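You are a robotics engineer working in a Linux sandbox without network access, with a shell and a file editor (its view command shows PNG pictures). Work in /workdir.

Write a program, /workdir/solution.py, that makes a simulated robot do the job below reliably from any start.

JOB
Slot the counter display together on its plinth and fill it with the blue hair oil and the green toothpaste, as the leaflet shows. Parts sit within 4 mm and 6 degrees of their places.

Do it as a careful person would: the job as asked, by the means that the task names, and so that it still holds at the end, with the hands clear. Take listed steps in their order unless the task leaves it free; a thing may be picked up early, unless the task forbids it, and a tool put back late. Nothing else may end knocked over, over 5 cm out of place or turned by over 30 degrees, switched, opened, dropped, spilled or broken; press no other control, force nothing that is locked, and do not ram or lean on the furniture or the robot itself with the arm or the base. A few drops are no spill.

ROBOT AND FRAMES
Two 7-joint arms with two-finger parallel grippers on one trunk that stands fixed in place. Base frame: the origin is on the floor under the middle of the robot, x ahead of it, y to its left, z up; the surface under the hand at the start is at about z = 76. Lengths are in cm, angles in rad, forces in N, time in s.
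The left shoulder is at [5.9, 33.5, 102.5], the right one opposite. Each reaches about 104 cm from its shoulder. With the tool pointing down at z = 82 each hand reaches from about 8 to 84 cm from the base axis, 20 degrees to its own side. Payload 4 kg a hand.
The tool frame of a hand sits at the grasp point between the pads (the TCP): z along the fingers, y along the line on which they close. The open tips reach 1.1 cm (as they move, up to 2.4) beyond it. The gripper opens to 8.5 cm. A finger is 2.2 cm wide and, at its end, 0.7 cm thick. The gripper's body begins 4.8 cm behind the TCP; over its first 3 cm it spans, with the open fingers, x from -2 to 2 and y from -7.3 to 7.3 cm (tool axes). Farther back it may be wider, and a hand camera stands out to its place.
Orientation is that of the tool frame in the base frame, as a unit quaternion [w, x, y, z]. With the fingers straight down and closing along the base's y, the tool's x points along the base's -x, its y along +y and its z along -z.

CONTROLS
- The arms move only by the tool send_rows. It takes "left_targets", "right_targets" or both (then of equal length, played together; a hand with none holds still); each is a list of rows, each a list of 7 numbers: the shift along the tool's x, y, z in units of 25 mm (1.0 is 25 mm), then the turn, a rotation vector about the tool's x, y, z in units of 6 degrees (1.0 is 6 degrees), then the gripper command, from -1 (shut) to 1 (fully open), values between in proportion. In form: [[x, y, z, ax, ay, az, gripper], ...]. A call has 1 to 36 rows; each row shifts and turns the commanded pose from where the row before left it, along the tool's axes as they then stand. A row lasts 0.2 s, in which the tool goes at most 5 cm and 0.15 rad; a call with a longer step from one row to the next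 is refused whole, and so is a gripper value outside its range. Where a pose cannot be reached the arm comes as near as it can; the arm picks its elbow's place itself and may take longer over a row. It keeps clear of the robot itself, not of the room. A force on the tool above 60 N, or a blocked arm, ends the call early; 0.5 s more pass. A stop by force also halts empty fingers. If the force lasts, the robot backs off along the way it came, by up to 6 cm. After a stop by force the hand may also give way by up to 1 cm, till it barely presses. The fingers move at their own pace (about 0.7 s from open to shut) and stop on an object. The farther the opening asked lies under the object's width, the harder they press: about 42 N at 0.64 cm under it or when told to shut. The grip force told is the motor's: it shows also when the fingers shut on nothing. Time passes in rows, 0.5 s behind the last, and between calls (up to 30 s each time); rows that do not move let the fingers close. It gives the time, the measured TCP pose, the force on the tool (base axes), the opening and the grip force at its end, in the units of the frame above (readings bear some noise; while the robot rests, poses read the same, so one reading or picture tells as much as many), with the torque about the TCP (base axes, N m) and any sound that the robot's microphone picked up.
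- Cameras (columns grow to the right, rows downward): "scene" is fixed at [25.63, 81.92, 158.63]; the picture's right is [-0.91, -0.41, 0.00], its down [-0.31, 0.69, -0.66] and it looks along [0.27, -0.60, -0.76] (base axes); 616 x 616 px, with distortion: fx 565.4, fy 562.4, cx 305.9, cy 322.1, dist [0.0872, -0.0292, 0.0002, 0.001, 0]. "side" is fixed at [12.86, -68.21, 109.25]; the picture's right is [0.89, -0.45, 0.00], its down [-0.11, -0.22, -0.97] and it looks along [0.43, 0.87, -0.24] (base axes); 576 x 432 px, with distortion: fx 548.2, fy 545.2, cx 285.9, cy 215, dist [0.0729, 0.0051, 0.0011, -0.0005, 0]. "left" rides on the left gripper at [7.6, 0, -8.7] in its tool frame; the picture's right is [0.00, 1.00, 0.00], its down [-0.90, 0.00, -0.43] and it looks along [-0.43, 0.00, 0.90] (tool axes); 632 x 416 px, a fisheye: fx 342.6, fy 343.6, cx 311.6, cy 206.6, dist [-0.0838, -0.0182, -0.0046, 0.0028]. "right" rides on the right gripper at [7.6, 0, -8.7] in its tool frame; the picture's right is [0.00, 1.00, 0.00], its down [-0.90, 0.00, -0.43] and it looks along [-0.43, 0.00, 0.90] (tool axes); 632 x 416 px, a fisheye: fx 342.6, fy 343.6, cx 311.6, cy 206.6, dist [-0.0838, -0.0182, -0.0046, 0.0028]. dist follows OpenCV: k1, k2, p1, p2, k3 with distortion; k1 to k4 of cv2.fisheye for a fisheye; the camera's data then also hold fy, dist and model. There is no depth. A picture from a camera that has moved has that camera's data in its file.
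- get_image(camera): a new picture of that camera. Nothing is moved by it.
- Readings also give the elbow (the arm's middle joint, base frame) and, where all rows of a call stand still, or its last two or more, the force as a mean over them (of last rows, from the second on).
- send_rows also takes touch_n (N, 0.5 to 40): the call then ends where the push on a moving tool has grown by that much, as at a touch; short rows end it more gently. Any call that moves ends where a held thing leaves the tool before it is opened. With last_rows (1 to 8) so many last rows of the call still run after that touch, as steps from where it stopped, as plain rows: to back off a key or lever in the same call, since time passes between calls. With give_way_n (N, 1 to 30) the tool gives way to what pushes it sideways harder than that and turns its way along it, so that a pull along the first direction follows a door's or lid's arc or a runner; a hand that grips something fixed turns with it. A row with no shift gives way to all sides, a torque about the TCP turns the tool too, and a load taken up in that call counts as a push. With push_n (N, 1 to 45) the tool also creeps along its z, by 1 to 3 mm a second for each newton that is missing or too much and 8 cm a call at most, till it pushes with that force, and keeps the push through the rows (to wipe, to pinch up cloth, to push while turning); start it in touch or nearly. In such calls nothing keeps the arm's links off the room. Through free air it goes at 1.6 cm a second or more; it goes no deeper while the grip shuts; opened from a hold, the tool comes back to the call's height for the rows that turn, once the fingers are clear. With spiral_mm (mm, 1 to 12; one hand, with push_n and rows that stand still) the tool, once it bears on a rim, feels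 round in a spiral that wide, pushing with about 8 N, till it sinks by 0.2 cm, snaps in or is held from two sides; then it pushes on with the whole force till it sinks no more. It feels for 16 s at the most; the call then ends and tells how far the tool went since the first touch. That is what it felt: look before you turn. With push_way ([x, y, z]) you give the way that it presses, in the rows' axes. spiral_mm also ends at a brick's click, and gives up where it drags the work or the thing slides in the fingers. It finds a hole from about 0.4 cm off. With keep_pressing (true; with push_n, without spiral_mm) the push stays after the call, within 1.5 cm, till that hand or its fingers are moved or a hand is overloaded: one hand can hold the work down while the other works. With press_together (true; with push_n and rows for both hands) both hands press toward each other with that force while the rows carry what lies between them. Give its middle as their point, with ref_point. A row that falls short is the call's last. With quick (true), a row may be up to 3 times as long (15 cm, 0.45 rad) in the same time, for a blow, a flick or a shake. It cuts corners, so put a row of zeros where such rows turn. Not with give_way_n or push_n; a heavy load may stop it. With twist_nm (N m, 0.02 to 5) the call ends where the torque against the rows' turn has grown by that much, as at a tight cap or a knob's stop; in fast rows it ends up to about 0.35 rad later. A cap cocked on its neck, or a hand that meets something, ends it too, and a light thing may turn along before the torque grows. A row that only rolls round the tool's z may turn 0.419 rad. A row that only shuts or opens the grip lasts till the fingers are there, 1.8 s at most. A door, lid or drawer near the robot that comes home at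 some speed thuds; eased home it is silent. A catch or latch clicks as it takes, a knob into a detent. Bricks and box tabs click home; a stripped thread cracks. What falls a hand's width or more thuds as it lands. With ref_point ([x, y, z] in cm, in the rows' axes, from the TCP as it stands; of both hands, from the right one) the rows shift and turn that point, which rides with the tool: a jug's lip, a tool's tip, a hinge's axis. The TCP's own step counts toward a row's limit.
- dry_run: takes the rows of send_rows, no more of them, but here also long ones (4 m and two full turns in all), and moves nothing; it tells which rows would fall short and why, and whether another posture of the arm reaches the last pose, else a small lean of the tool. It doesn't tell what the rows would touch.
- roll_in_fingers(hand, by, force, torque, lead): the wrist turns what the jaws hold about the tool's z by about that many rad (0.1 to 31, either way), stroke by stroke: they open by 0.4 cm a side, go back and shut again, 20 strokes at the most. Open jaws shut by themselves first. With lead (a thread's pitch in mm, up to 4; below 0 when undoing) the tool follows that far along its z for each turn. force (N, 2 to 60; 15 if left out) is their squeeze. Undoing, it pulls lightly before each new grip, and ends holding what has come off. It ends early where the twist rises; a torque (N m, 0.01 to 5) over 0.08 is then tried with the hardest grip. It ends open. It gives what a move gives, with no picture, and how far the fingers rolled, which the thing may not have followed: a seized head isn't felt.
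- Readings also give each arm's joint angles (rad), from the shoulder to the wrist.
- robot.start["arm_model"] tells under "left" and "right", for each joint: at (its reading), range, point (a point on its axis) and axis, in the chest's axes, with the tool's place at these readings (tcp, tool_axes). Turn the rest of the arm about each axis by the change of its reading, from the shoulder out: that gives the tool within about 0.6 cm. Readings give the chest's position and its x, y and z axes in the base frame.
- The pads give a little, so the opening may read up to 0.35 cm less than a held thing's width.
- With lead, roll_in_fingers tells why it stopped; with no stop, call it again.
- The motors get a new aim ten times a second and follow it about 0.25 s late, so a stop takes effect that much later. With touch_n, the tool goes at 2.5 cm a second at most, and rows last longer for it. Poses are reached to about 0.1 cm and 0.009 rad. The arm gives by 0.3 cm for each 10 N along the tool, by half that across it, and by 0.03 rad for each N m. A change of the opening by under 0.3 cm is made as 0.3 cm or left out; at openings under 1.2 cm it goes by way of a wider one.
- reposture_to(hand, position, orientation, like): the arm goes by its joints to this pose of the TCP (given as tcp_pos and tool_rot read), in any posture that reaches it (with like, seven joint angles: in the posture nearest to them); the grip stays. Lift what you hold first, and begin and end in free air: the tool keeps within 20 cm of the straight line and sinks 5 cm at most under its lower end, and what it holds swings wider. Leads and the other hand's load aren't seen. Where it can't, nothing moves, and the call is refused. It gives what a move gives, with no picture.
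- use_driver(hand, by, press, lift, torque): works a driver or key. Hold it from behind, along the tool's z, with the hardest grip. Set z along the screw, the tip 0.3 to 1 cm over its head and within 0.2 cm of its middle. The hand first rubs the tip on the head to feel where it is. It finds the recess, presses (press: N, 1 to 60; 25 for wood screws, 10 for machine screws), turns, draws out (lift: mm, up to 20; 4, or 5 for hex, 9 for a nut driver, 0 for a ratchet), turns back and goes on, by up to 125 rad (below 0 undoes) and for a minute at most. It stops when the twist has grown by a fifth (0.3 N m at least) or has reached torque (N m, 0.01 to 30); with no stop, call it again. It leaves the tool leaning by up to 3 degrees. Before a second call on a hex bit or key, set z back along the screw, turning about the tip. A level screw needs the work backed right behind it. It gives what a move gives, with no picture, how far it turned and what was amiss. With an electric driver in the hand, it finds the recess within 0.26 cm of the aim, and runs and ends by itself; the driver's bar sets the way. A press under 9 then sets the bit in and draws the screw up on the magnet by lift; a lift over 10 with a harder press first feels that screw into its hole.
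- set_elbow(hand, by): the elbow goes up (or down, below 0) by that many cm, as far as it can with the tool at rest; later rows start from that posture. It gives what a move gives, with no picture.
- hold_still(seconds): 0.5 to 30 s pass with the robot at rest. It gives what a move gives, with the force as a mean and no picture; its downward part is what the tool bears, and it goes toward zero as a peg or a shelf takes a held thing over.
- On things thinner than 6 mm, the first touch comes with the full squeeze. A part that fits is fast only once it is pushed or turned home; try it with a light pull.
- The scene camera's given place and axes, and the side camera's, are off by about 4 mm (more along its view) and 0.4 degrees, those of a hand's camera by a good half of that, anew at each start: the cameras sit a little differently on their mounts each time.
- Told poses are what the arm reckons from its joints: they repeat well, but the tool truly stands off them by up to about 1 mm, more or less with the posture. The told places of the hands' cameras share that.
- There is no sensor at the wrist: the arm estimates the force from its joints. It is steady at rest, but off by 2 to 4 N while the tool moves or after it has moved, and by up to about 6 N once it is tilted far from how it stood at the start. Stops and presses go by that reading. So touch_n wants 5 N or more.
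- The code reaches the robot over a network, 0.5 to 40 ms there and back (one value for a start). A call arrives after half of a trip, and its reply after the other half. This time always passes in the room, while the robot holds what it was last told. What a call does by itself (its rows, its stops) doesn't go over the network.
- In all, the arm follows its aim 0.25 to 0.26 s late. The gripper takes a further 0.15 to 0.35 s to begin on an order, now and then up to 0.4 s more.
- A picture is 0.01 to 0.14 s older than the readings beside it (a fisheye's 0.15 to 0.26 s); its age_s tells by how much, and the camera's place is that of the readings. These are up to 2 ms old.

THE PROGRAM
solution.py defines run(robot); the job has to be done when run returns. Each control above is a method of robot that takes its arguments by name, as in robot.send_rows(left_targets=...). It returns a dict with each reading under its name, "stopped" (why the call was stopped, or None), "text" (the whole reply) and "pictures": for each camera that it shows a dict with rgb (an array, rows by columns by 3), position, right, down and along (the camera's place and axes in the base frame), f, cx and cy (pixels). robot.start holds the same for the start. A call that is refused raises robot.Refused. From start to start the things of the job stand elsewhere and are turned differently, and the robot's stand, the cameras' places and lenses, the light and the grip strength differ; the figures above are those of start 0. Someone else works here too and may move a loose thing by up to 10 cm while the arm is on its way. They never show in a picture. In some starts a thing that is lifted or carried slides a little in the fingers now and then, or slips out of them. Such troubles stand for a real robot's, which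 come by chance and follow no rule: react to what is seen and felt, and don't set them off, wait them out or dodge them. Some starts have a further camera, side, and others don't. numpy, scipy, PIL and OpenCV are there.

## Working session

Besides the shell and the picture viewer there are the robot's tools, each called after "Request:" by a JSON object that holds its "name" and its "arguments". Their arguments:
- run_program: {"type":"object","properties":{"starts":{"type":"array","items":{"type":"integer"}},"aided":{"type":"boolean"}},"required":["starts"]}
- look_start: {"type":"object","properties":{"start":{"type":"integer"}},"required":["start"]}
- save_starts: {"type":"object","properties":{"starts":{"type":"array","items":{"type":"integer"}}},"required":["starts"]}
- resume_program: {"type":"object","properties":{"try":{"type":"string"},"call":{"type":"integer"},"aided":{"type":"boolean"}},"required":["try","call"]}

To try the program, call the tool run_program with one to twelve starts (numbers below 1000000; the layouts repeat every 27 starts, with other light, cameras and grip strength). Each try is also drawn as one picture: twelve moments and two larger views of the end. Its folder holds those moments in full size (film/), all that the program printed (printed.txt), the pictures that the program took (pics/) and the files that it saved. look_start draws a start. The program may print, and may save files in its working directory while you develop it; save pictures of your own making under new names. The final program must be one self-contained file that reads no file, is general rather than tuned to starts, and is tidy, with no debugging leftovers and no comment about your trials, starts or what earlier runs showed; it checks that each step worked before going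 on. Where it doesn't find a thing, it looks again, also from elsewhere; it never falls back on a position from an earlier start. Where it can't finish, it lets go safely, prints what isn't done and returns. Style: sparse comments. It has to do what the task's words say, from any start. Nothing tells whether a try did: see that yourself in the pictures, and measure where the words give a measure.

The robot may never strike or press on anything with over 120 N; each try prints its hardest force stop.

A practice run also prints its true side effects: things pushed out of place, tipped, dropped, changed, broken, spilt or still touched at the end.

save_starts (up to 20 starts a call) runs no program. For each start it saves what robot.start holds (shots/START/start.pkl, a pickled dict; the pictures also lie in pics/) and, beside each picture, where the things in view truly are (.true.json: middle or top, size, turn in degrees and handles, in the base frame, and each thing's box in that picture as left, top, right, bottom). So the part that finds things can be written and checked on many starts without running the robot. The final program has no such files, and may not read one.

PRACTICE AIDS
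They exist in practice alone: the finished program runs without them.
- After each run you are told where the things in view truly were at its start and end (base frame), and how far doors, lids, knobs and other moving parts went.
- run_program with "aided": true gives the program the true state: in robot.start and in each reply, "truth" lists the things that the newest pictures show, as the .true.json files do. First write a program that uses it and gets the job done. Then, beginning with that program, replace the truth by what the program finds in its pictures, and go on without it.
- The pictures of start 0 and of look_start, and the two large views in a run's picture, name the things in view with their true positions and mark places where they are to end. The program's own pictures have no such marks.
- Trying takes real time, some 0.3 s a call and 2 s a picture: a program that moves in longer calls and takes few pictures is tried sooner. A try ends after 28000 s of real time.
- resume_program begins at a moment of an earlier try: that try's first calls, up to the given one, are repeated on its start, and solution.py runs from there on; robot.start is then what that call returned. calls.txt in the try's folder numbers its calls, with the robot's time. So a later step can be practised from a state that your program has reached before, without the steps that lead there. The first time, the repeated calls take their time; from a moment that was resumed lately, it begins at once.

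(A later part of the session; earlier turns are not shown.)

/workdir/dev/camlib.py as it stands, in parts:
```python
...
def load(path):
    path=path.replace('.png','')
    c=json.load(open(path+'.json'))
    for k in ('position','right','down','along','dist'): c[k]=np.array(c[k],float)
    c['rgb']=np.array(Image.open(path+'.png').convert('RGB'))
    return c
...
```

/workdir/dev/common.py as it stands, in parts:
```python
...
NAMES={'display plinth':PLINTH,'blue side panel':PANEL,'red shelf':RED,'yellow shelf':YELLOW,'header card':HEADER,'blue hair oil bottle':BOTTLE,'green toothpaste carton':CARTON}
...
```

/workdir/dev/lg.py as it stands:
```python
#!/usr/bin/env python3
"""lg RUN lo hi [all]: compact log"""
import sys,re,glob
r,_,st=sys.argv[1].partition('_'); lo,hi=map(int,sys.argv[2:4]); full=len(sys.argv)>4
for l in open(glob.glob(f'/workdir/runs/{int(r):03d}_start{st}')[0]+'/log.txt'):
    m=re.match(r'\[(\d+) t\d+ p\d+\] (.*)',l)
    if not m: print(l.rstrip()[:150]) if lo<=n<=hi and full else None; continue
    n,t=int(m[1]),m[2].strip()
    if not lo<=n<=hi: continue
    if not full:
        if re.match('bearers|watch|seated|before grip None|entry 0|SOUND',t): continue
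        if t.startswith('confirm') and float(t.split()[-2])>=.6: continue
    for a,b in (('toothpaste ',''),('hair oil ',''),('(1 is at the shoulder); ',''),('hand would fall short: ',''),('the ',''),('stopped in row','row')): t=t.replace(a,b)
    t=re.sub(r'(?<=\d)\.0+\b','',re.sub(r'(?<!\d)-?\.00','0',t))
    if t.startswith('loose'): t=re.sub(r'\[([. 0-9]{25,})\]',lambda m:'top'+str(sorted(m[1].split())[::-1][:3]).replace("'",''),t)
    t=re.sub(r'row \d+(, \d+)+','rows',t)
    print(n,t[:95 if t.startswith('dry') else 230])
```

```bash
cd /workdir && cat src/d_vision.py
```

```text
# ---------------------------------------------------------------- pictures

# hue and its tolerance in degrees, saturation from and to, greatest brightness against the table cloth
COLOURS = {"red": (2, 11, 0.15, 0.4, 2), "wood": (26, 11, 0.12, 0.3, 2), "yellow": (47, 9, 0.2, 0.45, 2),
           "green": (102, 25, 0.14, 0.3, 2), "teal": (178, 14, 0.25, 0.5, 2), "blue": (204, 10, 0.22, 0.45, 2),
           "navy": (228, 15, 0.12, 0.36, 0.85)}


def ramp(value, lo, hi):
    return np.clip((value - lo) / (hi - lo), 0, 1)


def sample(image, uv):
    uv = uv.astype(np.float32)
    return cv2.remap(image, uv[..., 0], uv[..., 1], cv2.INTER_LINEAR, borderMode=cv2.BORDER_REPLICATE)


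class Unknown:
    """A pose to be estimated, and its spread about where it is expected, along and about its own axes."""

    def __init__(self, T, spread):
        self.T, self.expected, self.spread = T.copy(), T.copy(), np.maximum(spread, 1e-5)


class View:
    """A picture. The camera truly stands at its told place, moved by its mount's error and by the arm's."""

    def __init__(self, name, picture, mount, readings):
        self.name, self.data, self.mount = name, picture, mount
        u, _, v = np.linalg.svd(np.c_[picture["right"], picture["down"], picture["along"]])
        self.told = pose(picture["position"], u @ v)
        self.sag = Unknown(np.eye(4), np.repeat([0.05, 0.0015], 3))
        self.focal = np.array([picture["f"], picture.get("fy", picture["f"])])
        self.centre = np.array([picture["cx"], picture["cy"]])
        self.size = np.array(picture["rgb"].shape[1::-1])
        boxes = []
        for hand in HANDS:
            own = moved(tool_pose(readings, hand), finger_boxes(readings[hand + "_width"]))
            boxes += own if hand == name else arm_boxes(readings, hand)
        self.robot = Boxes(boxes)
        self.image = cv2.GaussianBlur(np.asarray(picture["rgb"], np.float32), (0, 0), 0.6)
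        self.slopes = [cv2.Scharr(self.image, -1, dx, 1 - dx) / 32 for dx in (1, 0)]
        self.hsv = cv2.cvtColor(cv2.GaussianBlur(self.image, (0, 0), 0.5) / self.white(), cv2.COLOR_RGB2HSV)
        self.maps = {}

    @property
    def T(self):
        return self.told @ self.mount.T @ self.sag.T

    def white(self):
        uv, seen = self.project(lattice([box(35, 75, -30, 60, TABLE, TABLE)], 1.0))
        cloth = self.at(self.image, uv[seen]) if seen.sum() > 100 else self.image[::8, ::8].reshape(-1, 3)
        return np.maximum(np.median(cloth[cloth.min(1) >= np.percentile(cloth.min(1), 75)], 0), 30)

    def at(self, image, uv):
        uv = np.clip(np.round(uv), 0, self.size - 1).astype(int)
        return image[uv[..., 1], uv[..., 0]]

    def colour(self, name):
        if name not in self.maps:
            hue, tolerance, pale, full, bright = COLOURS[name]
            off = np.abs((self.hsv[..., 0] - hue + 180) % 360 - 180)
            self.maps[name] = (ramp(off, 1.4 * tolerance, 0.7 * tolerance) * ramp(self.hsv[..., 1], pale, full)
                               * ramp(self.hsv[..., 2], bright + 0.2, bright) * ramp(self.hsv[..., 2], 0.04, 0.12))
        return self.maps[name]

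    def project(self, points):
        q = apply(inv(self.T), points)
        k = np.r_[self.data.get("dist", []), np.zeros(5)]
        r = np.hypot(q[..., 0], q[..., 1]) + 1e-9
        angle = np.arctan2(r, q[..., 2])
        if self.data.get("model") == "fisheye":
            a2 = angle ** 2
            flat = q[..., :2] * (angle * (1 + a2 * (k[0] + a2 * (k[1] + a2 * (k[2] + a2 * k[3])))) / r)[..., None]
        else:
            x, y = (q[..., i] / np.maximum(q[..., 2], 1e-3) for i in (0, 1))
            r2 = x * x + y * y
            gain = 1 + r2 * (k[0] + r2 * (k[1] + r2 * k[4]))
            flat = np.stack([x * gain + 2 * k[2] * x * y + k[3] * (r2 + 2 * x * x),
                             y * gain + k[2] * (r2 + 2 * y * y) + 2 * k[3] * x * y], -1)
        uv = flat * self.focal + self.centre
        return uv, (angle < 0.98) & (uv > 3).all(-1) & (uv < self.size - 4).all(-1)

    def cast(self, things):
        """For each pixel, the distance to the robot or the first of the things, and that thing's number or -1."""
        pixels = np.stack(np.meshgrid(*(np.arange(1, n, 3.0) for n in self.size)), -1)
        lens = np.array([[self.focal[0], 0, self.centre[0]], [0, self.focal[1], self.centre[1]], [0, 0, 1]])
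        model = cv2.fisheye if self.data.get("model") == "fisheye" else cv2
        flat = model.undistortPoints(pixels.reshape(-1, 1, 2), lens, np.array(self.data.get("dist", np.zeros(4)), float))[:, 0]
        far = apply(self.T, 300 * unit(np.c_[flat, np.ones(len(flat))]))
        depths = 300 * np.array([self.robot.hit(self.T[:3, 3], far, 0.2)] + [Boxes(t.boxes()).hit(self.T[:3, 3], far) for t in things])
        return [cv2.resize(layer.reshape(pixels.shape[:2]).astype(np.float32), self.size.tolist(), interpolation=cv2.INTER_NEAREST)
                for layer in (depths.min(0), depths.argmin(0) - 1)]

    def close_to(self, point):
        return np.linalg.norm(point - self.T[:3, 3]) < 45 and self.project(point)[1]

    def sees(self, points, others=None):
        uv, seen = self.project(points)
        eye = self.T[:3, 3]
        seen[seen] = ~self.robot.hide(eye, points[seen], 0.15)
        if others is not None:
            seen[seen] = ~others.hide(eye, points[seen], 0.08)
        return uv, seen


class Outline:
    """The edges of a shape that a view should show, and what the picture holds across each of them."""

    def __init__(self, view, shape, T, others, reach):
        self.view = view
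        eye = apply(inv(T), view.T[:3, 3])
        sight = unit(eye - shape.points)
        front1, front2 = ((sight * n).sum(1) > 0 for n in (shape.n1, shape.n2))
        i = np.flatnonzero((front1 != front2) | (shape.sharp & front1))
        i = i[~shape.solid.hide(eye, shape.points[i], -0.03)]
        uv, seen = view.sees(apply(T, shape.points[i]), others)
        i, self.uv = i[seen], uv[seen]
        self.local, self.count = shape.points[i], len(i)
        if self.count < 8:
            return
        self.points = apply(T, self.local)
        jacobian = np.stack([view.project(self.points + 0.01 * a)[0] - self.uv for a in (X, Y, Z)], -1) / 0.01
        along = np.einsum("nij,nj->ni", jacobian, shape.along[i] @ T[:3, :3].T)
        outward = np.einsum("nij,nj->ni", jacobian, shape.outward[i] @ T[:3, :3].T)
        normal = unit(along[:, ::-1] * [1, -1])
        self.normal = normal * np.where((normal * outward).sum(1) < 0, -1, 1)[:, None]
        self.gain = np.einsum("ni,nij->nj", self.normal, jacobian)
        beside = self.points + 2.5 * self.gain / (self.gain ** 2).sum(1, keepdims=True)
        self.rim = (front1 != front2)[i] & ~shape.solid.hide(eye, eye + 3 * (apply(inv(T), beside) - eye)) | shape.printed[i]
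        self.weight = np.minimum(np.linalg.norm(along, axis=1) / 3, 1) * np.where(self.rim, 1, 0.5)
        self.steps = np.arange(-reach, reach + 0.1, 0.5)
        across = self.uv[:, None] + self.steps[:, None] * self.normal[:, None]
        slope = sum(sample(s, across) * self.normal[:, None, k, None] for k, s in enumerate(view.slopes))
        tint = slope - slope.mean(-1, keepdims=True)
        self.contrast = np.sqrt((slope ** 2).mean(-1) + 3 * (tint ** 2).mean(-1))
        paint = sample(view.colour(shape.colour), across)
        falls = -ndimage.gaussian_filter1d(paint, 2.5, axis=1, order=1, mode="nearest") * 6
        self.merit = self.contrast / (self.contrast + 12) + 0.6 * falls * self.rim[:, None]

    def motion(self, T, points):
        """Pixels across each edge for each unit of shift and turn in the frame T."""
        gain = self.gain @ T[:3, :3]
        return np.c_[gain, np.cross(apply(inv(T), points), gain)]

    def match(self, width):
        c = self.contrast
        peak = (c[:, 1:-1] >= c[:, :-2]) & (c[:, 1:-1] > c[:, 2:]) & (c[:, 1:-1] > 2.5)
        worth = peak * np.maximum(self.merit[:, 1:-1], 0.01) * np.exp(-0.5 * (self.steps[1:-1] / width) ** 2)
        rows, k = np.arange(self.count), worth.argmax(1) + 1
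        before, at, after = (c[rows, np.clip(k + d, 0, c.shape[1] - 1)] for d in (-2, 0, 2))
        self.miss = self.steps[k] + np.clip((after - before) / (2 * np.maximum(2 * at - before - after, 1e-3)), -0.5, 0.5)
        self.found = self.uv + self.miss[:, None] * self.normal
        self.trust = peak[rows, k - 1] * ramp(at, 2, 9)


class Body(Unknown):
    """Things that are fitted to the pictures as one rigid whole."""

    def __init__(self, things, spread, frame=None):
        super().__init__(things[0].T if frame is None else frame, np.array(spread, float))
        self.members = [(thing, inv(self.T) @ thing.T) for thing in things]
        self.support, self.shown, self.error, self.backing = 0.0, 0.0, self.spread, np.zeros(6)

    def put(self, T):
        self.T = T
        for thing, place in self.members:
            thing.T = T @ place

    def outlines(self, views, scene, reach):
        out = []
        for thing, _ in self.members:
            if thing.shape.colour is None:
                continue
            others = Boxes(b for other in scene if other is not thing for b in other.boxes())
            lines = [Outline(view, thing.shape, thing.T, others, reach) for view in views]
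            out += [(thing, line) for line in lines if line.count >= 8]
        return out

    def grope(self, views, scene, rng):
        """Finds the best overlap of edges within the spread, by sampling from coarse to fine."""
        mean, root = offset(self.expected, self.T) / self.spread, np.eye(6) * 1.3
        for _ in range(2):
            start = mean
            lines = [line for _, line in self.outlines(views, scene, 24)]
            if not lines:
                return
            motion = np.vstack([line.motion(self.T, line.points) for line in lines]) * self.spread
            merit = np.vstack([line.merit * line.weight[:, None] for line in lines]).astype(np.float32)
            weight = np.concatenate([line.weight for line in lines])
            some = rng.permutation(len(motion))[:700]
            motion, merit = motion[some], merit[some] / weight[some].sum()
            last = merit.shape[1] - 1
            for _ in range(5):
                blur = np.clip(0.6 * np.sqrt(((motion @ root) ** 2).sum(1).mean()), 0.5, 4)
                table = ndimage.gaussian_filter1d(merit, blur, axis=1)
                table[:, [0, -1]] = 0
                tries = mean + rng.standard_normal((700, 6)) @ root.T
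                cells = np.clip((2 * (tries - start) @ motion.T + last / 2 + 0.5).astype(np.int32), 0, last)
                score = table.ravel()[cells + np.arange(len(some)) * (last + 1)].sum(1) - 0.003 * (tries ** 2).sum(1)
                best = tries[np.argsort(-score)[:35]]
                mean = best[:12].mean(0)
                root = np.linalg.cholesky((best - mean).T @ (best - mean) / len(best) + 1e-6 * np.eye(6))
            self.put(self.expected @ nudge(mean * self.spread))


def adjust(matches, unknowns, scale):
    """Robust least squares over bodies and cameras; gives the covariance."""
    slot = {id(u): slice(6 * k, 6 * k + 6) for k, u in enumerate(unknowns)}
    stiffness = np.concatenate([u.spread for u in unknowns]) ** -2.0
    for _ in range(3):
        H = np.diag(stiffness)
        g = -stiffness * np.concatenate([offset(u.expected, u.T) for u in unknowns])
        for body, thing, line in matches:
            points = apply(thing.T, line.local)
            miss = ((line.found - line.view.project(points)[0]) * line.normal).sum(1)
            weight = line.weight * line.trust / (1 + (miss / scale) ** 2) ** 2
            camera = -line.motion(line.view.T, points)
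            terms = [(slot[id(u)], J) for u, J in ((body, line.motion(body.T, points)), (line.view.mount, camera),
                                                   (line.view.sag, camera)) if id(u) in slot]
            for a, Ja in terms:
                g[a] += Ja.T @ (weight * miss)
                for b, Jb in terms:
                    H[a, b] += (Ja.T * weight) @ Jb
        step = np.linalg.solve(H, g)
        for u in unknowns:
            u.T = u.T @ nudge(step[slot[id(u)]])
            if isinstance(u, Body):
                u.put(u.T)
    return np.linalg.inv(H)


def settle(bodies, views, scene, cameras=(), widths=(2.0, 1.3, 1.0)):
    """Draws the bodies, and the given camera errors, to the nearest edges, and notes how well they then fit."""
    def matches(width):
        found = [(body, thing, line) for body in bodies for thing, line in body.outlines(views, scene, 6)]
        for _, _, line in found:
            line.match(width)
        return found

    for width in widths:
        error = np.sqrt(np.diag(adjust(matches(width), [*bodies, *cameras], width)))
    final = matches(1.0)
    for k, body in enumerate(bodies):
        lines = [line for owner, _, line in final if owner is body]
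        body.error = error[6 * k:6 * k + 6]
        body.shown = sum((line.weight * line.rim).sum() for line in lines)
        hits = sum((line.weight * line.rim * line.trust * ramp(np.abs(line.miss), 1.5, 0.7)).sum() for line in lines)
        body.support = hits / (body.shown + 2)
        if lines:
            stake = np.vstack([np.abs(line.motion(body.T, line.points)) * line.weight[:, None] for line in lines])
            hit = np.concatenate([line.trust * ramp(np.abs(line.miss), 1.5, 0.7) for line in lines])
            body.backing = hit @ stake / (stake.sum(0) + 1e-6)


class Thing:
    def __init__(self, name, shape, T=None):
        self.name, self.shape, self.T = name, shape, T

    def boxes(self):
        return [] if self.T is None else moved(self.T, self.shape.boxes)

    @property
    def middle(self):
        return apply(self.T, self.shape.middle)


class Scan:
    """Where above the table the colours lie, as several views agree on it. Known things are left out."""
    CELL, CORNER = 0.5, np.array([12, -60, TABLE])

    def __init__(self, views, known):
        self.views, self.known = views, [thing for thing in known if thing.T is not None]
        self.casts = [view.cast(self.known) for view in views]
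        self.sights, self.paints, self.levels = {}, {}, {}
        self.grid = self.CORNER[:2] + self.CELL * np.dstack(np.mgrid[:176, :300])

    def sight(self, view, depth, z):
        points = np.dstack([self.grid, np.full(self.grid.shape[:2], z)])
        uv, seen = view.project(points)
        return uv.astype(np.float32), seen & (np.linalg.norm(points - view.T[:3, 3], axis=-1) < view.at(depth, uv) + 0.3)

    def paint(self, view, owner, colour):
        taken = np.isin(owner, [k for k, thing in enumerate(self.known) if thing.shape.colour == colour])
        free = cv2.erode(np.float32(~taken), np.ones((9, 9)))
        filled = cv2.erode(cv2.dilate(view.colour(colour) * free, np.ones((7, 7))), np.ones((5, 5)))
        return np.dstack([filled * free, free])

    def level(self, colour, z):
        z = round(z * 2) / 2
        if z not in self.sights:
            self.sights[z] = [self.sight(view, depth, z) for view, (depth, _) in zip(self.views, self.casts)]
        if colour not in self.paints:
            self.paints[colour] = [self.paint(view, owner, colour) for view, (_, owner) in zip(self.views, self.casts)]
        if (colour, z) not in self.levels:
            looks = np.array([sample(paint, uv) * seen[..., None] for paint, (uv, seen) in zip(self.paints[colour], self.sights[z])])
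            votes, voters = looks[..., 0], looks[..., 1]
            mean = np.expm1(np.log1p(4 * votes).sum(0) / (0.7 + voters.sum(0))) / 4
            self.levels[colour, z] = (mean * ramp(votes.sum(0), 0.5, 1.5)).astype(np.float32)
        return self.levels[colour, z]

    def volume(self, colour):
        return np.dstack([self.level(colour, TABLE + self.CELL * k) for k in range(46)])

    def spot(self, colour, near):
        """The middle of the strongest patch of a colour, by preference close to a point."""
        volume = ndimage.gaussian_filter(self.volume(colour) ** 2, 1.5)
        volume *= (0.3 + ramp(np.linalg.norm(self.grid - near[:2], axis=-1), 45, 15))[..., None]
        return self.CORNER + self.CELL * np.array(np.unravel_index(volume.argmax(), volume.shape)) if volume.max() > 0.01 else None

    def tumble(self, shape, spot, rng):
        """Poses, turned any way, in which a shape covers its colours round a spot; best first."""
        volume, corners = self.volume(shape.colour), lattice(shape.boxes, 30) - shape.middle

        def score(turns, middles, count):
            cells = (turns @ (shape.paint[:count] - shape.middle).T + (middles - self.CORNER)[..., None]) / self.CELL
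            lowest = (turns[:, 2] @ corners.T).min(1) + middles[:, 2]
            return ndimage.map_coordinates(volume, cells.swapaxes(0, 1), order=1).mean(1) - 0.3 * np.maximum(TABLE - lowest, 0)

        cells = np.argwhere(volume > 0.02)
        odds = volume[tuple(cells.T)] ** 3.0 * np.exp(-np.sum((self.CORNER + self.CELL * cells - spot) ** 2, axis=1) / 20)
        anchors = self.CORNER + self.CELL * rng.choice(cells, 40000, p=odds / odds.sum())
        turns = Rotation.from_quat(rng.standard_normal((40000, 4))).as_matrix()
        square = Rotation.create_group("O").as_matrix()[rng.integers(24, size=20000)]
        turns[::2] = Rotation.from_rotvec(rng.uniform(0, 2 * np.pi, (20000, 1)) * Z).as_matrix() @ square
        middles = anchors - (turns @ (rng.choice(shape.paint, 40000) - shape.middle)[..., None])[..., 0]
        scores = score(turns, middles, 40)
        for keep, step in ((300, 1.0), (150, 0.5), (100, 0.25), (100, 0.1)):
            best = np.argsort(-scores)[:keep]
            turns, middles = turns[best], middles[best]
            scores = score(turns, middles, 150)
            for _ in range(60):
                noise = rng.standard_normal((keep, 6)) * step * (rng.random((keep, 6)) < 0.5)
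                tries = turns @ Rotation.from_rotvec(0.25 * noise[:, 3:]).as_matrix(), middles + (turns @ noise[:, :3, None])[..., 0]
                new = score(*tries, 150)
                better = new > scores
                turns[better], middles[better], scores[better] = tries[0][better], tries[1][better], new[better]
        found = []
        for k in np.argsort(-scores):
            T = pose(middles[k] - turns[k] @ shape.middle, turns[k])
            marks = apply(T, shape.hull[::7])
            if all(np.linalg.norm(marks[:, None] - apply(other, shape.hull), axis=-1).min(1).max() > 1.2 for _, other in found):
                found.append((scores[k], T))
        return found

    def search(self, members, count, near=None, radius=None):
        """The likeliest poses on the table for a rigid group of (shape, place in the group), best first."""
        marks = [(shape.colour, point, 1 / len(members) / len(points)) for shape, place in members
                 for points in [apply(place, shape.paint[:200 // len(members)])] for point in points]
        rows, columns = self.grid.shape[:2]
        pad = int(max(np.hypot(*point[:2]) for _, point, _ in marks) / self.CELL) + 2
        padded = {key: np.pad(self.level(key[0], TABLE + key[1] / 2), pad)
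                  for key in {(colour, round(point[2] * 2)) for colour, point, _ in marks}}
        yaws = np.arange(0, 360, 4) * DEG
        scores = np.zeros((len(yaws), rows, columns), np.float32)
        for score, yaw in zip(scores, yaws):
            turn = rot(yaw * Z)
            for colour, point, share in marks:
                i, j = pad + np.round((turn @ point)[:2] / self.CELL).astype(int)
                score += np.float32(share) * padded[colour, round(point[2] * 2)][i:i + rows, j:j + columns]
        if near is not None:
            scores *= np.linalg.norm(self.grid - near[:2], axis=-1) < radius
        found = []
        for _ in range(count):
            k, i, j = np.unravel_index(scores.argmax(), scores.shape)
            found.append((float(scores[k, i, j]), pose([*self.grid[i, j], TABLE], rot(yaws[k] * Z))))
            scores[np.abs(wrap(yaws - yaws[k])) < 14 * DEG, max(i - 4, 0):i + 5, max(j - 4, 0):j + 5] = 0
        return found

    def blob(self, colour, heights):
        """The strongest patch of a colour at these heights, as points on the table."""
        level = cv2.GaussianBlur(np.mean([self.level(colour, TABLE + h) for h in heights], 0), (0, 0), 2)
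        if level.max() < 0.1:
            return None
        labels, _ = ndimage.label(level > 0.72 * level.max())
        return self.grid[labels == labels.flat[level.argmax()]]
```

```bash
cd /workdir && cat src/g_plan.py; cat dev/hook.py
```

```text
# ---------------------------------------------------------------- grasps

# Two faces that the pads can take, depth back from their tips; at the given tilts the part can be set in its place.
Pinch = namedtuple("Pinch", "contact axis width depth play tilts cost", defaults=((), 0))
Move = namedtuple("Move", "cost hand grasp T slot flip", defaults=(None, None))


def pinches(shape):
    if shape is CARTON:
        return [Pinch((0, 0, z), axis, width, 1.5, 1.4, tilts, cost)
                for z, tilts in ((9.6, range(0, 60, 8)), (8.4, (40, 48, 56)), (5.5, ()), (3.4, ()), (1.4, ()))
                for axis, width, cost in ((Y, 1.9, 0), (X, 2.1, 0.7))]
    if shape is BOTTLE:
        return ([Pinch((0, 0, 9.6), axis, 1.5, 1.05, 1.6, range(0, 60, 8)) for axis in (X, Y)]
                + [Pinch((0, 0, z), axis, width, 1.2, 1.4) for z in (1.7, 3.4, 5.2) for axis, width in ((X, 2.68), (Y, 1.88))])
    if shape is PANEL:
        return ([Pinch((0, 0.8, 5.3), X, 0.6, 1.7, 2.0, (24, 32)), Pinch((0, 5.1, 13.5), X, 0.6, 1.8, 2.0, (0, 8, 16), 5)]
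                + [Pinch((0, y, z), X, 0.6, 1.2, 2.0) for y, z in ((-4, 2.5), (0, 1.8), (4.2, 2), (4.4, 6), (5.1, 10))]
                + [Pinch((0, 5.1, z), Y, 1.8, 1.2, 1.6) for z in (9.2, 10.2, 11.4, 12.8, 14.4, 16)]
                + [Pinch((0, y, height / 2), Z, height, 1.2, 1.6) for y, height in ((-0.7, 6.7), (-3.4, 6.0), (-5.7, 4.7))])
    if shape is HEADER:
        return ([Pinch((x, 0, 5.8), Y, 0.4, 1.8, 2.2, range(0, 30, 8), abs(x) / 3) for x in (0, -3, 3, -5, 5)]
                + [Pinch((x, 0, z), Y, 0.4, 1.2, 2.2) for x, z in ((-10.7, 4), (10.7, 4), (-5, 1.7), (5, 1.7))]
                + [Pinch((x, 0, 3.75), Z, 7.5, 1.0, 1.0) for x in (0, -3, 3, -6, 6, -8.8, 8.8)])
    out = [Pinch((x, 0, 0.25), Y, 4.4, 1.5, 1.4, range(0, 30, 8) if shape is YELLOW and abs(x) < 4 else (), abs(x) / 2)
           for x in PITCH * np.arange(-2.5, 3, 0.5)]
    out += [Pinch((x, y, 0.25), Z, 0.5, 1.0, 2.0) for x in PITCH * np.arange(-2.5, 3) for y in (-1.2, 1.2)]
    return out + [Pinch((x, y, 0.25), Y, 1.1, 1.5, 1.0, (0, 8, 16) if abs(x) < 4 else (), abs(x) / 2)
                  for x in PITCH * np.arange(-2, 3) for y in (-1.66, 1.66) if shape is RED]


class Grasp:
    """T is the tool in the part's frame. A round part, or a plate held by its edges, can roll about the hinge."""

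    def __init__(self, shape, pinch, side, tilt):
        y, z = side * pinch.axis, X if pinch.axis[2] else -Z
        axes = np.c_[np.cross(y, z), y, z] @ rot(-tilt * DEG * Y)
        self.shape, self.contact, self.width, self.depth = shape, np.array(pinch.contact), pinch.width, pinch.depth
        if shape in (YELLOW, RED, BOTTLE) and abs(tilt) <= 60:
            self.depth = min(self.depth, (self.depth - 1.1 * abs(np.sin(tilt * DEG))) / np.cos(tilt * DEG))
        self.T = pose(self.contact - axes[:, 2] * (tip(self.width) - self.depth), axes)
        self.open, self.loose = self.width + pinch.play, self.width + 0.6
        self.shut = max(self.width - (0.25 if shape is CARTON else 0.7), 0)
        self.hinge = {BOTTLE: Z, CARTON: 0 * Z}.get(shape, np.cross(y, np.eye(3)[np.argmin(shape.hi - shape.lo)]))
        self.seats = tilt in pinch.tilts and (shape is not PANEL or side < 0)
        self.cost = pinch.cost + (tilt / 25) ** 2 * (3 if shape in (YELLOW, RED) else 1)

    def at(self, T, opening=None):
        grasp = copy.copy(self)
        grasp.T, grasp.open = T, opening or self.open
        return grasp

    @cached_property
    def possible(self):
        surface = apply(inv(self.T), np.vstack([self.shape.points[::2], self.shape.hull]))
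        return self.depth > 0 and all(Boxes(finger_boxes(width) + BODY_BOXES).gap(surface, 1) > 0.03 for width in (self.loose, self.open))

    def leaves_room(self, other):
        if not -0.65 < self.T[:3, 2] @ other.T[:3, 2] < 0.45 or np.linalg.norm(self.contact - other.contact) < 3 or not other.possible:
            return False
        hand = Boxes(moved(inv(other.T) @ self.T, finger_boxes(self.width) + finger_boxes(self.open) + BODY_BOXES))
        return hand.gap(BODY_POINTS, 3) > 2.5 and all(hand.gap(hand_points(other.open) - back * Z, 1) > 0.9 for back in (0, 3))


GRASPS = {shape: [Grasp(shape, pinch, side, tilt) for pinch in pinches(shape) for side in (1, -1)
                  for tilt in {*pinch.tilts, *range(-165, 181, 15)}] for shape in DEPTH}


def other_hand(hand):
    return HANDS[hand == "left"]


def upward(T):
    """The steepest way up between the pads."""
    return unit(Z - T[2, 1] * T[:3, 1])


def reaching(cost, grasp, T, lift, *where):
    for hand in HANDS:
        worst = max(0, *(strain(hand, shifted(T, up * Z)) for up in (0, lift)))
        if worst < 1:
            yield Move(cost + 2 * worst ** 2 + ramp(abs(wind(hand, T) - 165 * DEG), 150 * DEG, 180 * DEG), hand, grasp, T, *where)


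def picks(table, thing, grasps, shift=0):
    """Ways to take a part where it lies, easiest first. The fingertips stop short of what it lies on."""
    obstacles, place, out = table.obstacles(thing), shifted(thing.T, shift), []
    for grasp in grasps:
        T, less = place @ grasp.T, 0
        if T[2, 2] > -0.55 or not grasp.possible:
            continue
        tips = np.array([(x, y * (grasp.width / 2 + 0.3), tip(grasp.width)) for x in (-1.1, 1.1) for y in (-1, 1)])
        for _ in range(2):
            less += max(0.03 - obstacles.gap(apply(T, tips - less * Z), 1), 0) / -T[2, 2]
        if less > grasp.depth:
            continue
        T = T @ pose(-less * Z)
        body_gap = obstacles.gap(apply(T, BODY_POINTS), 3)
        for opening in (grasp.open, grasp.loose):
            gaps = [obstacles.gap(apply(T, hand_points(opening)) + up * upward(T), 1) for up in (0, 0.8, 2.5, 4)]
            if min(gaps) > 0.03 and body_gap > 0.8:
                cost = ramp(min(gaps[1:]), 0.8, 0) + 0.7 * ramp(body_gap, 2.5, 0.8) + 0.3 * less + (1 + T[2, 2]) + 2 * (opening < grasp.open)
                lever = np.linalg.norm((apply(thing.T, grasp.contact) - thing.middle)[:2])
                out += reaching(cost + lever / 15, grasp.at(inv(place) @ T, opening), T, 6)
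                break
    return sorted(out, key=lambda move: move.cost)


def puts(table, thing, slot, grasps, slack=0.0):
    """Ways to set a part into a slot, easiest first."""
    obstacles, out = table.obstacles(thing), []
    for grasp, flip in itertools.product([grasp for grasp in grasps if grasp.seats and grasp.possible], flips(thing.shape)):
        T = table.seat(thing.shape, slot) @ flip @ grasp.T
        gap, body_gap = (obstacles.gap(apply(T, points), 3) + slack for points in (hand_points(grasp.loose), BODY_POINTS))
        if gap > 0.02 and body_gap > 0.8:
            out += reaching(grasp.cost + 1.5 * ramp(gap, 0.8, 0) + 0.7 * ramp(body_gap, 2.5, 0.8), grasp, T, DEPTH[thing.shape] + 4, slot, flip)
    return sorted(out, key=lambda move: move.cost)


def takers(hand, grasp, goals):
    """Grasps for the other hand beside this one: first those that can set the part, then those that can pass it back."""
    ready = dict.fromkeys(goal.grasp for goal in goals if goal.hand != hand)
    yield from ((0, taker) for taker in ready if grasp.leaves_room(taker))
    wanted = list(dict.fromkeys(goal.grasp for goal in goals))[:6]
    for taker in sorted(GRASPS[grasp.shape], key=lambda g: abs(g.T[:3, 2] @ grasp.T[:3, 2]) + np.linalg.norm(g.contact - g.shape.middle) / 10):
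        if any(taker.leaves_room(goal) for goal in wanted) and grasp.leaves_room(taker):
            yield 1, taker


def meetings(table, hand, giver, taker):
    """Poses of a part in the air at which both hands have it, each leaning in from its own side."""
    left, right = (grasp.T[:3, 2] for grasp in ((giver, taker) if hand == "left" else (taker, giver)))
    down, across = unit(left + right), unit(right - left)
    frame = pose((giver.contact + taker.contact) / 2, np.c_[np.cross(across, down), across, down])
    ahead = np.clip(table.area[0, 0] + 10, 46, 54)
    for z, tilt, yaw, x in itertools.product((94, 100, 107, 114), (15, 40, -10), (0, -25, 25), (ahead, ahead - 8)):
        yield pose((x, 0, z), aimed(yaw * DEG, tilt * DEG)) @ inv(frame)


def way_out(table, thing):
    """The shift that frees a part from what it stands in or lies under, so that it can go straight up."""
    hull = apply(thing.T, thing.shape.hull)
    ways = sorted((way for way in (*thing.T[:3, :3].T, *-thing.T[:3, :3].T) if way[2] > -0.1), key=lambda way: -way[2])
    obstacles = table.obstacles(thing)
    least = min(obstacles.gap(hull), 0) - 0.2
    if least < -0.7:
        return 3 * ways[0]
    for length, way in itertools.product((0, 2, 4, 6, 9, 12), ways):
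        steps = [s * way for s in np.arange(0, length, 0.5)] + [length * way + s * Z for s in np.arange(0, 9, 0.25)]
        if all(obstacles.gap(hull + step, 1) > least for step in steps):
            return (length + 0.5) * way + 0.2 * Z if length else 0 * Z
    return 0 * Z


def drags(table, thing):
    """Ways to draw a part, with shut fingertips on its top, to where they can get round it; each with its shift."""
    hull, obstacles = apply(thing.T, thing.shape.hull), table.obstacles(thing)
    least, middle, along = min(obstacles.gap(hull), 0) - 0.25, hull.mean(0), thing.T[:3, :3] @ thing.shape.axis
    bounds = np.vstack([table.area, middle[:2]]) - middle[:2]
    shifts, touches = [], []
    for length, angle in itertools.product((1.5, 4, 8, 12), range(0, 360, 20)):
        shift = np.r_[np.clip(length * rot(angle * DEG * Z)[:2, 0], bounds.min(0), bounds.max(0)), 0]
        if all(obstacles.gap(hull + s * shift, 1) > least for s in np.linspace(0, 1, 12)):
            shifts.append((len(picks(table, thing, GRASPS[thing.shape], shift)) / (4 + length), shift))
    for aside, yaw, tilt in itertools.product((0, -3.5, 3.5), range(0, 360, 30), (0, 20, 40)):
        top = hull[np.linalg.norm(hull - middle - aside * along - Z, axis=1).argmin()]
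        touches += reaching(abs(aside) + tilt / 20, None, pose(top, aimed(yaw * DEG, tilt * DEG)) @ pose(-tip(0) * Z), 4)
    for worth, shift in sorted(shifts, key=lambda option: -option[0]):
        clear = (move for move in sorted(touches, key=lambda move: move.cost) if worth and all(
            obstacles.gap(apply(move.T, hand_points(0)) + step, 1) > 0.15 for step in (3 * Z, 0, shift / 2, shift)))
        yield from ((move, shift) for move in itertools.islice(clear, 2))


# ======== development logging
import pickle as _pk, time as _tm, traceback as _tb
np.set_printoptions(precision=3, suppress=True, linewidth=250)
_TN={'display plinth':PLINTH,'blue side panel':PANEL,'red shelf':RED,'yellow shelf':YELLOW,'header card':HEADER,'blue hair oil bottle':BOTTLE,'green toothpaste carton':CARTON}
import re as _re
def _fmt(x):
    if isinstance(x,(float,np.floating)): return f'{x:.2f}'.replace('0.','.',int(abs(x)<1))
    if isinstance(x,np.ndarray) and x.shape==(6,): return '<'+' '.join(map(_fmt,x[:3]))+'|'+' '.join(f'{v/DEG:.1f}' for v in x[3:])+'>'
    if isinstance(x,(list,tuple,np.ndarray)): return '['+' '.join(map(_fmt,x))+']'
    x=_re.sub('; the commanded pose now.*','',str(x))
    return _re.sub(r'stopped in row (\d+) \((\w+) hand\): the force on the tool changed by as much as was asked',r'touch@\1',x)
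class _Spy:
    def __init__(s,r):
        s.r=r; s.start=r.start; s.Refused=r.Refused; s.calls=[('start',{},s.strip(r.start))]; s.truth=r.start.get('truth') or []; s.n=0; s.clock=0
        s.f=open('log.txt','w'); s.t0=_tm.time(); s.pics=0; s.first=list(s.truth); s.last=s.truth
    def strip(s,d):
        d=dict(d); d['pictures']={k:{a:b for a,b in v.items() if a!='rgb'} for k,v in d.get('pictures',{}).items()}; return d
    def log(s,*a):
        print(f'[{s.n} t{s.clock:.0f} p{s.pics}]',*map(_fmt,a),file=s.f,flush=True)
    def __getattr__(s,name):
        def call(**k):
            try: d=getattr(s.r,name)(**k)
            except s.r.Refused as e:
                s.log('REFUSED',name,str(e)[:200]); s.calls.append((name,k,None)); raise
            s.n+=1; s.pics+=name=='get_image'; s.clock=d.get('clock',s.clock); s.calls.append((name,k,s.strip(d)))
            if d.get('truth'): s.truth=d['truth']
            if d.get('stopped') and 'as was asked' not in d['stopped']: s.log('STOPPED',name,d['stopped'])
            if name=='dry_run' and 'short' in d['text']: s.log('dry',d['text'][:170])
            for key in d:
                if 'sound' in key or 'heard' in key: s.log('SOUND',d[key])
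            return d
        return call
_J=[None]; _TR=[]
def _true(thing):
    tr=_J[0].robot.truth
    if isinstance(tr,dict): tr=tr['things']
    c=[t for t in tr if _TN.get(t['name']) is thing.shape]
    return min(c,key=lambda t:np.linalg.norm(t['centre']-thing.middle)) if c and thing.T is not None else None
def _vs(thing):
    t=_true(thing)
    if not t: return ''
    return f"| T {' '.join(map(str,t['centre']))} y{t['yaw']:.0f} t{t['tilt']} d{_fmt(thing.middle-t['centre'])} {(heading(thing.T[:3,0])/DEG-t['yaw']+90)%180-90:.1f}"+(f" myt{np.arccos(thing.T[2,2])/DEG:.0f}" if t['tilt']>6 else '')
def note(*a,thing=None,views=None,**_):
    job=_J[0]; job.robot.log(*a,_vs(thing) if thing else ''); tb=job.table
    if a[0]=='calibrated':
        for t in (tb.plinth,tb.panels[0],tb.red,tb.header,tb.cartons[0]): job.robot.log('  ',t.name,_vs(t))
    if a[0]=='TROUBLE': print(f'{job.robot.n}:',str(a[1])[:90])
    if a[0] in ('loose','TROUBLE') and 'Replay' not in type(job.robot.r).__name__:
        _pk.dump(dict(T=[t.T for t in tb.scene],clutter=[(t.shape.boxes,t.T) for t in tb.clutter],placed={tb.scene.index(t):s for t,s in tb.placed.items()},
            mounts={n:m.T for n,m in job.mounts.items()},thing=tb.scene.index(thing) if thing else None,spot=a[1] if a[0]=='loose' else None,
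            views=[v.n for v in views or []],hold=job.hold and (job.hold.hand,tb.scene.index(job.hold.thing),job.hold.grasp.T)),open(f'state_{job.robot.n}.pkl','wb'))
        _pk.dump(job.robot.calls,open('calls.pkl','wb'))
    if a[0]=='PLACED': _TR.clear()
    if a[0]=='TROUBLE':
        _TR.append(str(a[1]))
        if _TR.count(_TR[-1])>=3 and 'slipped' not in _TR[-1]: raise RuntimeError('3 times')
    if 'Replay' in type(job.robot.r).__name__: job.robot.r.on_note(job,job.robot.n,a,thing,views)
_vi=View.__init__
def _view_init(s,*a): _vi(s,*a); s.n=(len(_J[0].robot.calls)-1 if _J[0] else 0,s.name)
View.__init__=_view_init
_ji=Job.__init__
def _job_init(s,robot):
    _ji(s,robot); _J[0]=s
    rng=np.random.default_rng(int(abs(robot.start['left_tcp_pos'][0])*1000+abs(robot.start['pictures']['left']['cx'])*10)+_SEED); follow=s.arms.follow
    todo={t for t in s.table.parts if rng.random()<_DROP.get(t.name.split()[0],0)}
    def dropping(hand,poses,**k):
        if s.hold and s.hold.hand==hand and s.hold.thing in todo and len(poses)>10 and not k:
            todo.discard(s.hold.thing); n=int(rng.integers(1,len(poses)-2)); follow(hand,poses[:n]); jaw=s.arms.jaw[hand]
            s.arms.jaw[hand]=s.hold.grasp.open; follow(hand,poses[n:n+4]); s.arms.grip(hand,jaw); s.arms.rest(); robot.log('FORCED DROP',s.hold.thing.name,n,len(poses)); return 'dropped'
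        return follow(hand,poses,**k)
    s.arms.follow=dropping
Job.__init__=_job_init
def _final():
    job=_J[0]; tb=job.table; p=_true(tb.plinth)
    if not p: return
    P=pose((*p['centre'][:2],TABLE),rot(p['yaw']*DEG*Z))
    if P[:3,0]@tb.plinth.T[:3,0]<0: P=P@HALF_TURN
    out=[]
    for t,slot in tb.placed.items():
        x,y,z={PANEL:(slot*SPAN,0,.6),YELLOW:(0,1.7,7.3),RED:(0,-3.4,5.3),CARTON:(slot*PITCH,1.7,2.2),BOTTLE:(slot*PITCH,-3.4,2.2),HEADER:(0,5.1,13.1)}[t.shape]
        q=_true(t); out.append((np.linalg.norm(apply(P,np.array([x,y,z])+t.shape.middle)-q['centre']),np.hypot((q['yaw']-p['yaw']+90)%180-90,q['tilt'])))
    job.robot.log('FINAL',out); print('placed',len(out),'worst',_fmt(np.max(out,0)) if out else '')
_run=run
def run(robot):
    spy=_Spy(robot)
    try:
        _run(spy); _final()
    except Exception:
        spy.log(_tb.format_exc()); print('CRASH',_tb.format_exc()[-100:])
    finally:
        spy.log('END real',_tm.time()-spy.t0,'cpu',_tm.process_time())
        if 'Replay' not in type(robot).__name__: _pk.dump(spy.calls,open('calls.pkl','wb'))
```

```bash
cd /workdir && cat dev/snaps.py dev/errs.py dev/ed.py; ls /tmp/snap; ls dev; python3 dev/errs.py 13
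```

```text
exec(open('/workdir/dev/replay.py').read())
RUNS=[f'13_{s}' for s in (28,31,36,37,39,40,41,53)]
def snaps(run,want=lambda s,tb:True):
    calls=loadcalls(run); nows=[]
    for name,_,c in calls:
        if c and 'left_tcp_pos' in c: now=c
        nows.append(now)
    for s in pickle.load(open(f'/tmp/snap/{run}.pkl','rb')):
        tb=Table()
        for t,T in zip(tb.scene,s['T']): t.T=T
        tb.placed={tb.scene[i]:v for i,v in s['placed'].items()}
        s['thing']=s['hold'] and tb.scene[s['hold'][1]]
        if tb.plinth.T is None or not want(s,tb): continue
        mounts={n:Unknown(T,np.repeat([.25,.005],3)) for n,T in s['mounts'].items()}
        vs=[View(cam,calls[i][2]['pictures'][cam],mounts[cam],nows[i]) for i,cam in s['views']]
        s['now']=nows[s['views'][0][0]]; s['mountobj']=mounts
        if isinstance(s['truth'],dict): s['truth']=s['truth']['things']
        yield s,tb,vs
exec(open('/workdir/dev/common.py').read())
for d in sorted(sum([glob.glob(f'/workdir/runs/{int(a):03d}_*') for a in sys.argv[1:]],[])):
    calls=pickle.load(open(d+'/calls.pkl','rb')); tr=[c[2]['truth'] for c in calls if c[2] and c[2].get('truth')][-1]
    tr=tr['things'] if isinstance(tr,dict) else tr
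    by={}
    for t in tr: by.setdefault(NAMES.get(t['name']),[]).append(t)
    p=by[PLINTH][0]; a,b=(np.array(t['centre']) for t in by[PANEL]); P=pose((*p['centre'][:2],TABLE),rot(heading(b-a)*Z))
    if apply(inv(P),by[HEADER][0]['centre'])[1]<0: P=P@HALF_TURN
    s=f"{d.split('start')[1]:>4} y{heading(P[:3,0])/DEG:4.0f}"
    for sh,y in ((PANEL,0),(YELLOW,1.7),(CARTON,1.7),(RED,-3.4),(BOTTLE,-3.4),(HEADER,5.1)):
        q=np.array(sorted(apply(inv(P),[t['centre'] for t in by[sh]]).tolist())); st=SPAN if sh is PANEL else PITCH
        s+=f' {SN[sh][0].upper()} '+' '.join(f'{100*(x-st*round(x/st)):.0f},{100*(v-y):.0f}' for x,v,_ in q)
    print(s)
def rep(f,a,b,n=1):
    p='/workdir/src/'+[x for x in __import__('os').listdir('/workdir/src') if x.startswith(f)][0]
    s=open(p).read(); assert s.count(a)==n,(s.count(a),a[:80]); open(p,'w').write(s.replace(a,b))
def between(f,a,b,new):
    p='/workdir/src/'+[x for x in __import__('os').listdir('/workdir/src') if x.startswith(f)][0]
    s=open(p).read(); assert s.count(a)==1,(s.count(a),a); i=s.index(a); j=s.index(b,i+1) if b else len(s); open(p,'w').write(s[:i]+new+s[j:])
13_28.pkl
13_31.pkl
13_36.pkl
13_37.pkl
13_39.pkl
13_40.pkl
13_41.pkl
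13_53.pkl
log.txt
botdata.py
botfit.py
cal0.py
calls.py
camlib.py
cartdata.py
common.py
ed.py
errs.py
hook.py
lg.py
loose.py
mc.py
mv.py
replay.py
smoke.py
snap.py
snaps.py
  28 y-140 P 1,7 -2,7 Y -2,14 C 7,7 -3,-4 -2,14 2,5 -15,0 R -15,12 B -6,5 -11,16 -15,12 -10,3 -22,6 H -2,15
  31 y  11 P 9,-7 9,-7 Y 19,-21 C 27,-8 24,-9 30,-13 25,-24 14,-14 R -6,-5 B 11,-4 -14,-12 -6,-5 -1,-18 -3,-10 H 14,-14
  36 y -80 P 3,-1 7,-1 Y 10,1 C 9,5 4,-1 8,-9 5,-5 11,-3 R 3,14 B 10,7 8,20 14,23 9,17 -6,12 H 9,-4
  37 y -70 P 4,-6 2,-6 Y -6,-9 C 5,6 4,-3 -6,-9 -12,-5 -10,-4 R 5,-2 B 6,16 -4,11 -1,11 1,12 4,12 H 8,-14
  39 y -86 P -12,6 -7,6 Y -17,12 C -9,14 -8,17 -7,21 -16,25 -25,20 R -13,10 B -24,14 -13,16 -12,20 -11,24 -21,18 H -5,2
  40 y -11 P -1,-5 3,-5 Y 17,-3 C 1,2 19,2 25,9 14,2 0,5 R -1,-7 B -14,-21 -9,-4 9,-5 7,-10 6,-15 H -1,-0
  41 y-152 P 2,4 3,4 Y -3,14 C -8,8 -12,9 -12,18 -3,1 -2,11 R 2,9 B 6,-2 20,12 11,4 3,19 8,15 H -1,14
  53 y -16 P -2,0 2,-0 Y 13,0 C 14,-0 10,-6 13,0 17,7 23,4 R 2,8 B -7,4 -11,-2 9,20 -4,11 -1,18 H 11,-7
```

```bash
cd /workdir && cat > /tmp/z.py <<'E'
exec(open('/workdir/dev/common.py').read())
for d in sorted(glob.glob('/workdir/runs/013_*'))[:3]:
    calls=pickle.load(open(d+'/calls.pkl','rb')); tr=[c[2]['truth'] for c in calls if c[2] and c[2].get('truth')][-1]
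    tr=tr['things'] if isinstance(tr,dict) else tr
    print([(t['name'][:8],round(t['centre'][2]-76,2)) for t in tr if t['name'] in NAMES])
E
python3 /tmp/z.py; for s in 28 31 36 37 39 40 41 53; do echo -n "$s: "; grep -E "entry|PLACED" runs/013_start$s/log.txt | awk '{ if ($4=="entry") n=$5+1; else printf "%s%d ", substr($5,1,1), n }'; echo; done; ls runs/013_start28; python3 dev/lg.py 13_39 0 260 | cut -c1-190 | grep -E "entry|down|PLACED|bearers" | head -50
```

```text
[('display ', 1.1), ('blue sid', 8.8), ('blue sid', 8.8), ('red shel', 5.4), ('yellow s', 7.4), ('header c', 16.8), ('blue hai', 7.4), ('green to', 7.7), ('blue hai', 7.4), ('green to', 7.7), ('blue hai', 7.4), ('green to', 7.7), ('blue hai', 7.4), ('green to', 7.7), ('blue hai', 7.4), ('green to', 7.7)]
[('display ', 1.1), ('blue sid', 8.8), ('blue sid', 8.8), ('red shel', 5.4), ('yellow s', 7.4), ('header c', 16.8), ('blue hai', 7.4), ('green to', 7.7), ('blue hai', 7.4), ('green to', 7.7), ('blue hai', 7.4), ('green to', 7.7), ('blue hai', 7.4), ('green to', 7.7), ('blue hai', 7.4), ('green to', 7.7)]
[('display ', 1.1), ('blue sid', 8.8), ('blue sid', 8.8), ('red shel', 5.4), ('yellow s', 7.4), ('header c', 16.8), ('blue hai', 7.4), ('green to', 7.7), ('blue hai', 7.4), ('green to', 7.7), ('blue hai', 7.4), ('green to', 7.7), ('blue hai', 7.4), ('green to', 7.7), ('blue hai', 7.4), ('green to', 7.7)]
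28: s1 s1 y1 r1 t1 t1 t1 t1 t1 h1 h1 h1 h1 h1 h1 
31: s1 s1 y1 r1 t1 t1 t1 t1 t1 h1 h1 h1 h1 h1 
36: s1 s1 y1 r2 t1 t1 t1 t1 t1 h1 h1 h1 h1 h2 h1 
37: s1 s1 y3 r2 t1 t1 t2 t1 t1 h1 h1 h1 h1 h1 h1 
39: s1 s6 y1 r1 t1 t2 t2 t2 t1 h1 h1 h1 h1 h1 h1 
40: s1 s2 y3 r1 t1 t1 t1 t1 t1 h1 h1 h1 h1 h1 h1 
41: s1 s1 y3 r1 t1 t1 t1 t1 t1 h2 h2 h1 h1 h1 h1 
53: s1 s1 y7 r2 t5 t1 t1 t1 t1 h1 h1 h1 h1 h1 h1 
calls.pkl
calls.txt
film
film.png
log.txt
pics
printed.txt
solution.py
74 down None -.12 [1.70 -.10 2.10] | T 55.6 13.1 84.9 y-86 t0 d[0 .07 -.16] 0.1
82 PLACED side panel 1 | T 55.6 13.1 84.8 y-86 t0 d[0 .08 .08] -0.2
115 down touch@7 1.32 [.70 -.70 2.10] | T 54.1 34.5 86.4 y-86 t0 d[-.12 .12 -.10] -0.1
121 entry 1 <.04 -.06 1.89|-0.3 -0.2 0.1> [1.20 -1.10 -1] | T 54.1 34.5 87 y-86 t0 d[-.13 .04 -.13] -0.1
122 down touch@9 1.29 [.30 -1.40 -.40] | T 54.1 34.5 86.4 y-86 t0 d[-.11 .11 -.13] -0.3
129 entry 2 <0 .18 1.94|0.2 0.2 -0> [0 0 -1] | T 54.3 34.5 86.9 y-87 t0 d[-.07 .12 0] 0.4
130 down touch@10 1.12 [2.10 -.60 -.10] | T 54.2 34.6 86.1 y-87 t1 d[0 .04 -.02] 0.4
137 entry 3 <.03 -.19 1.91|-0.2 0.3 -0.1> [1.50 .40 -.70] | T 54 34.5 86.9 y-87 t0 d[-.07 .09 -.05] 0.3
138 down touch@11 .89 [.30 .70 -.10] | T 54.3 34.6 86 y-87 t4 d[-.29 .03 -.17] 0.4
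144 entry 4 <.19 -.04 1.90|-0.1 -0.4 -0.2> [1 -.70 1] | T 54.1 34.4 86.9 y-87 t1 d[-.08 .13 -.07] 0.3
145 down touch@8 1.46 [1.70 -.20 0] | T 54.1 34.4 86.5 y-87 t0 d[-.06 .09 -.11] 0.4
155 entry 5 <-.18 -.01 1.92|0.1 0.1 -0> [2.30 -.20 -.20] | T 54.1 34.7 87.1 y-86 t0 d[-.09 .11 -.25] -0.5
156 down None -.10 [.40 -2.50 -1.50] | T 54.1 34.6 85 y-86 t0 d[-.11 .12 -.17] -0.4
164 PLACED side panel -1 | T 54.1 34.6 84.8 y-86 t0 d[.03 .13 .10] -0.4
192 down None .05 [.70 .50 1.40] | T 56.6 23.9 83.5 y-86 t0 d[-.02 .11 .09] -0.4
198 PLACED yellow shelf 0 | T 56.6 23.9 83.4 y-86 t0 d[.03 .15 .19] -0.4
225 down None .05 [1.60 -1 2.90] | T 51.6 23.7 81.4 y-86 t0 d[-.12 0 .16] -0.1
231 PLACED red shelf 0 | T 51.6 23.7 81.4 y-86 t0 d[-.08 0 .16] -0.1
256 down None .07 [.50 .20 2.80] | T 56.1 31.6 83.7 y-86 t0 d[-.03 -.02 .14] -0.5
```

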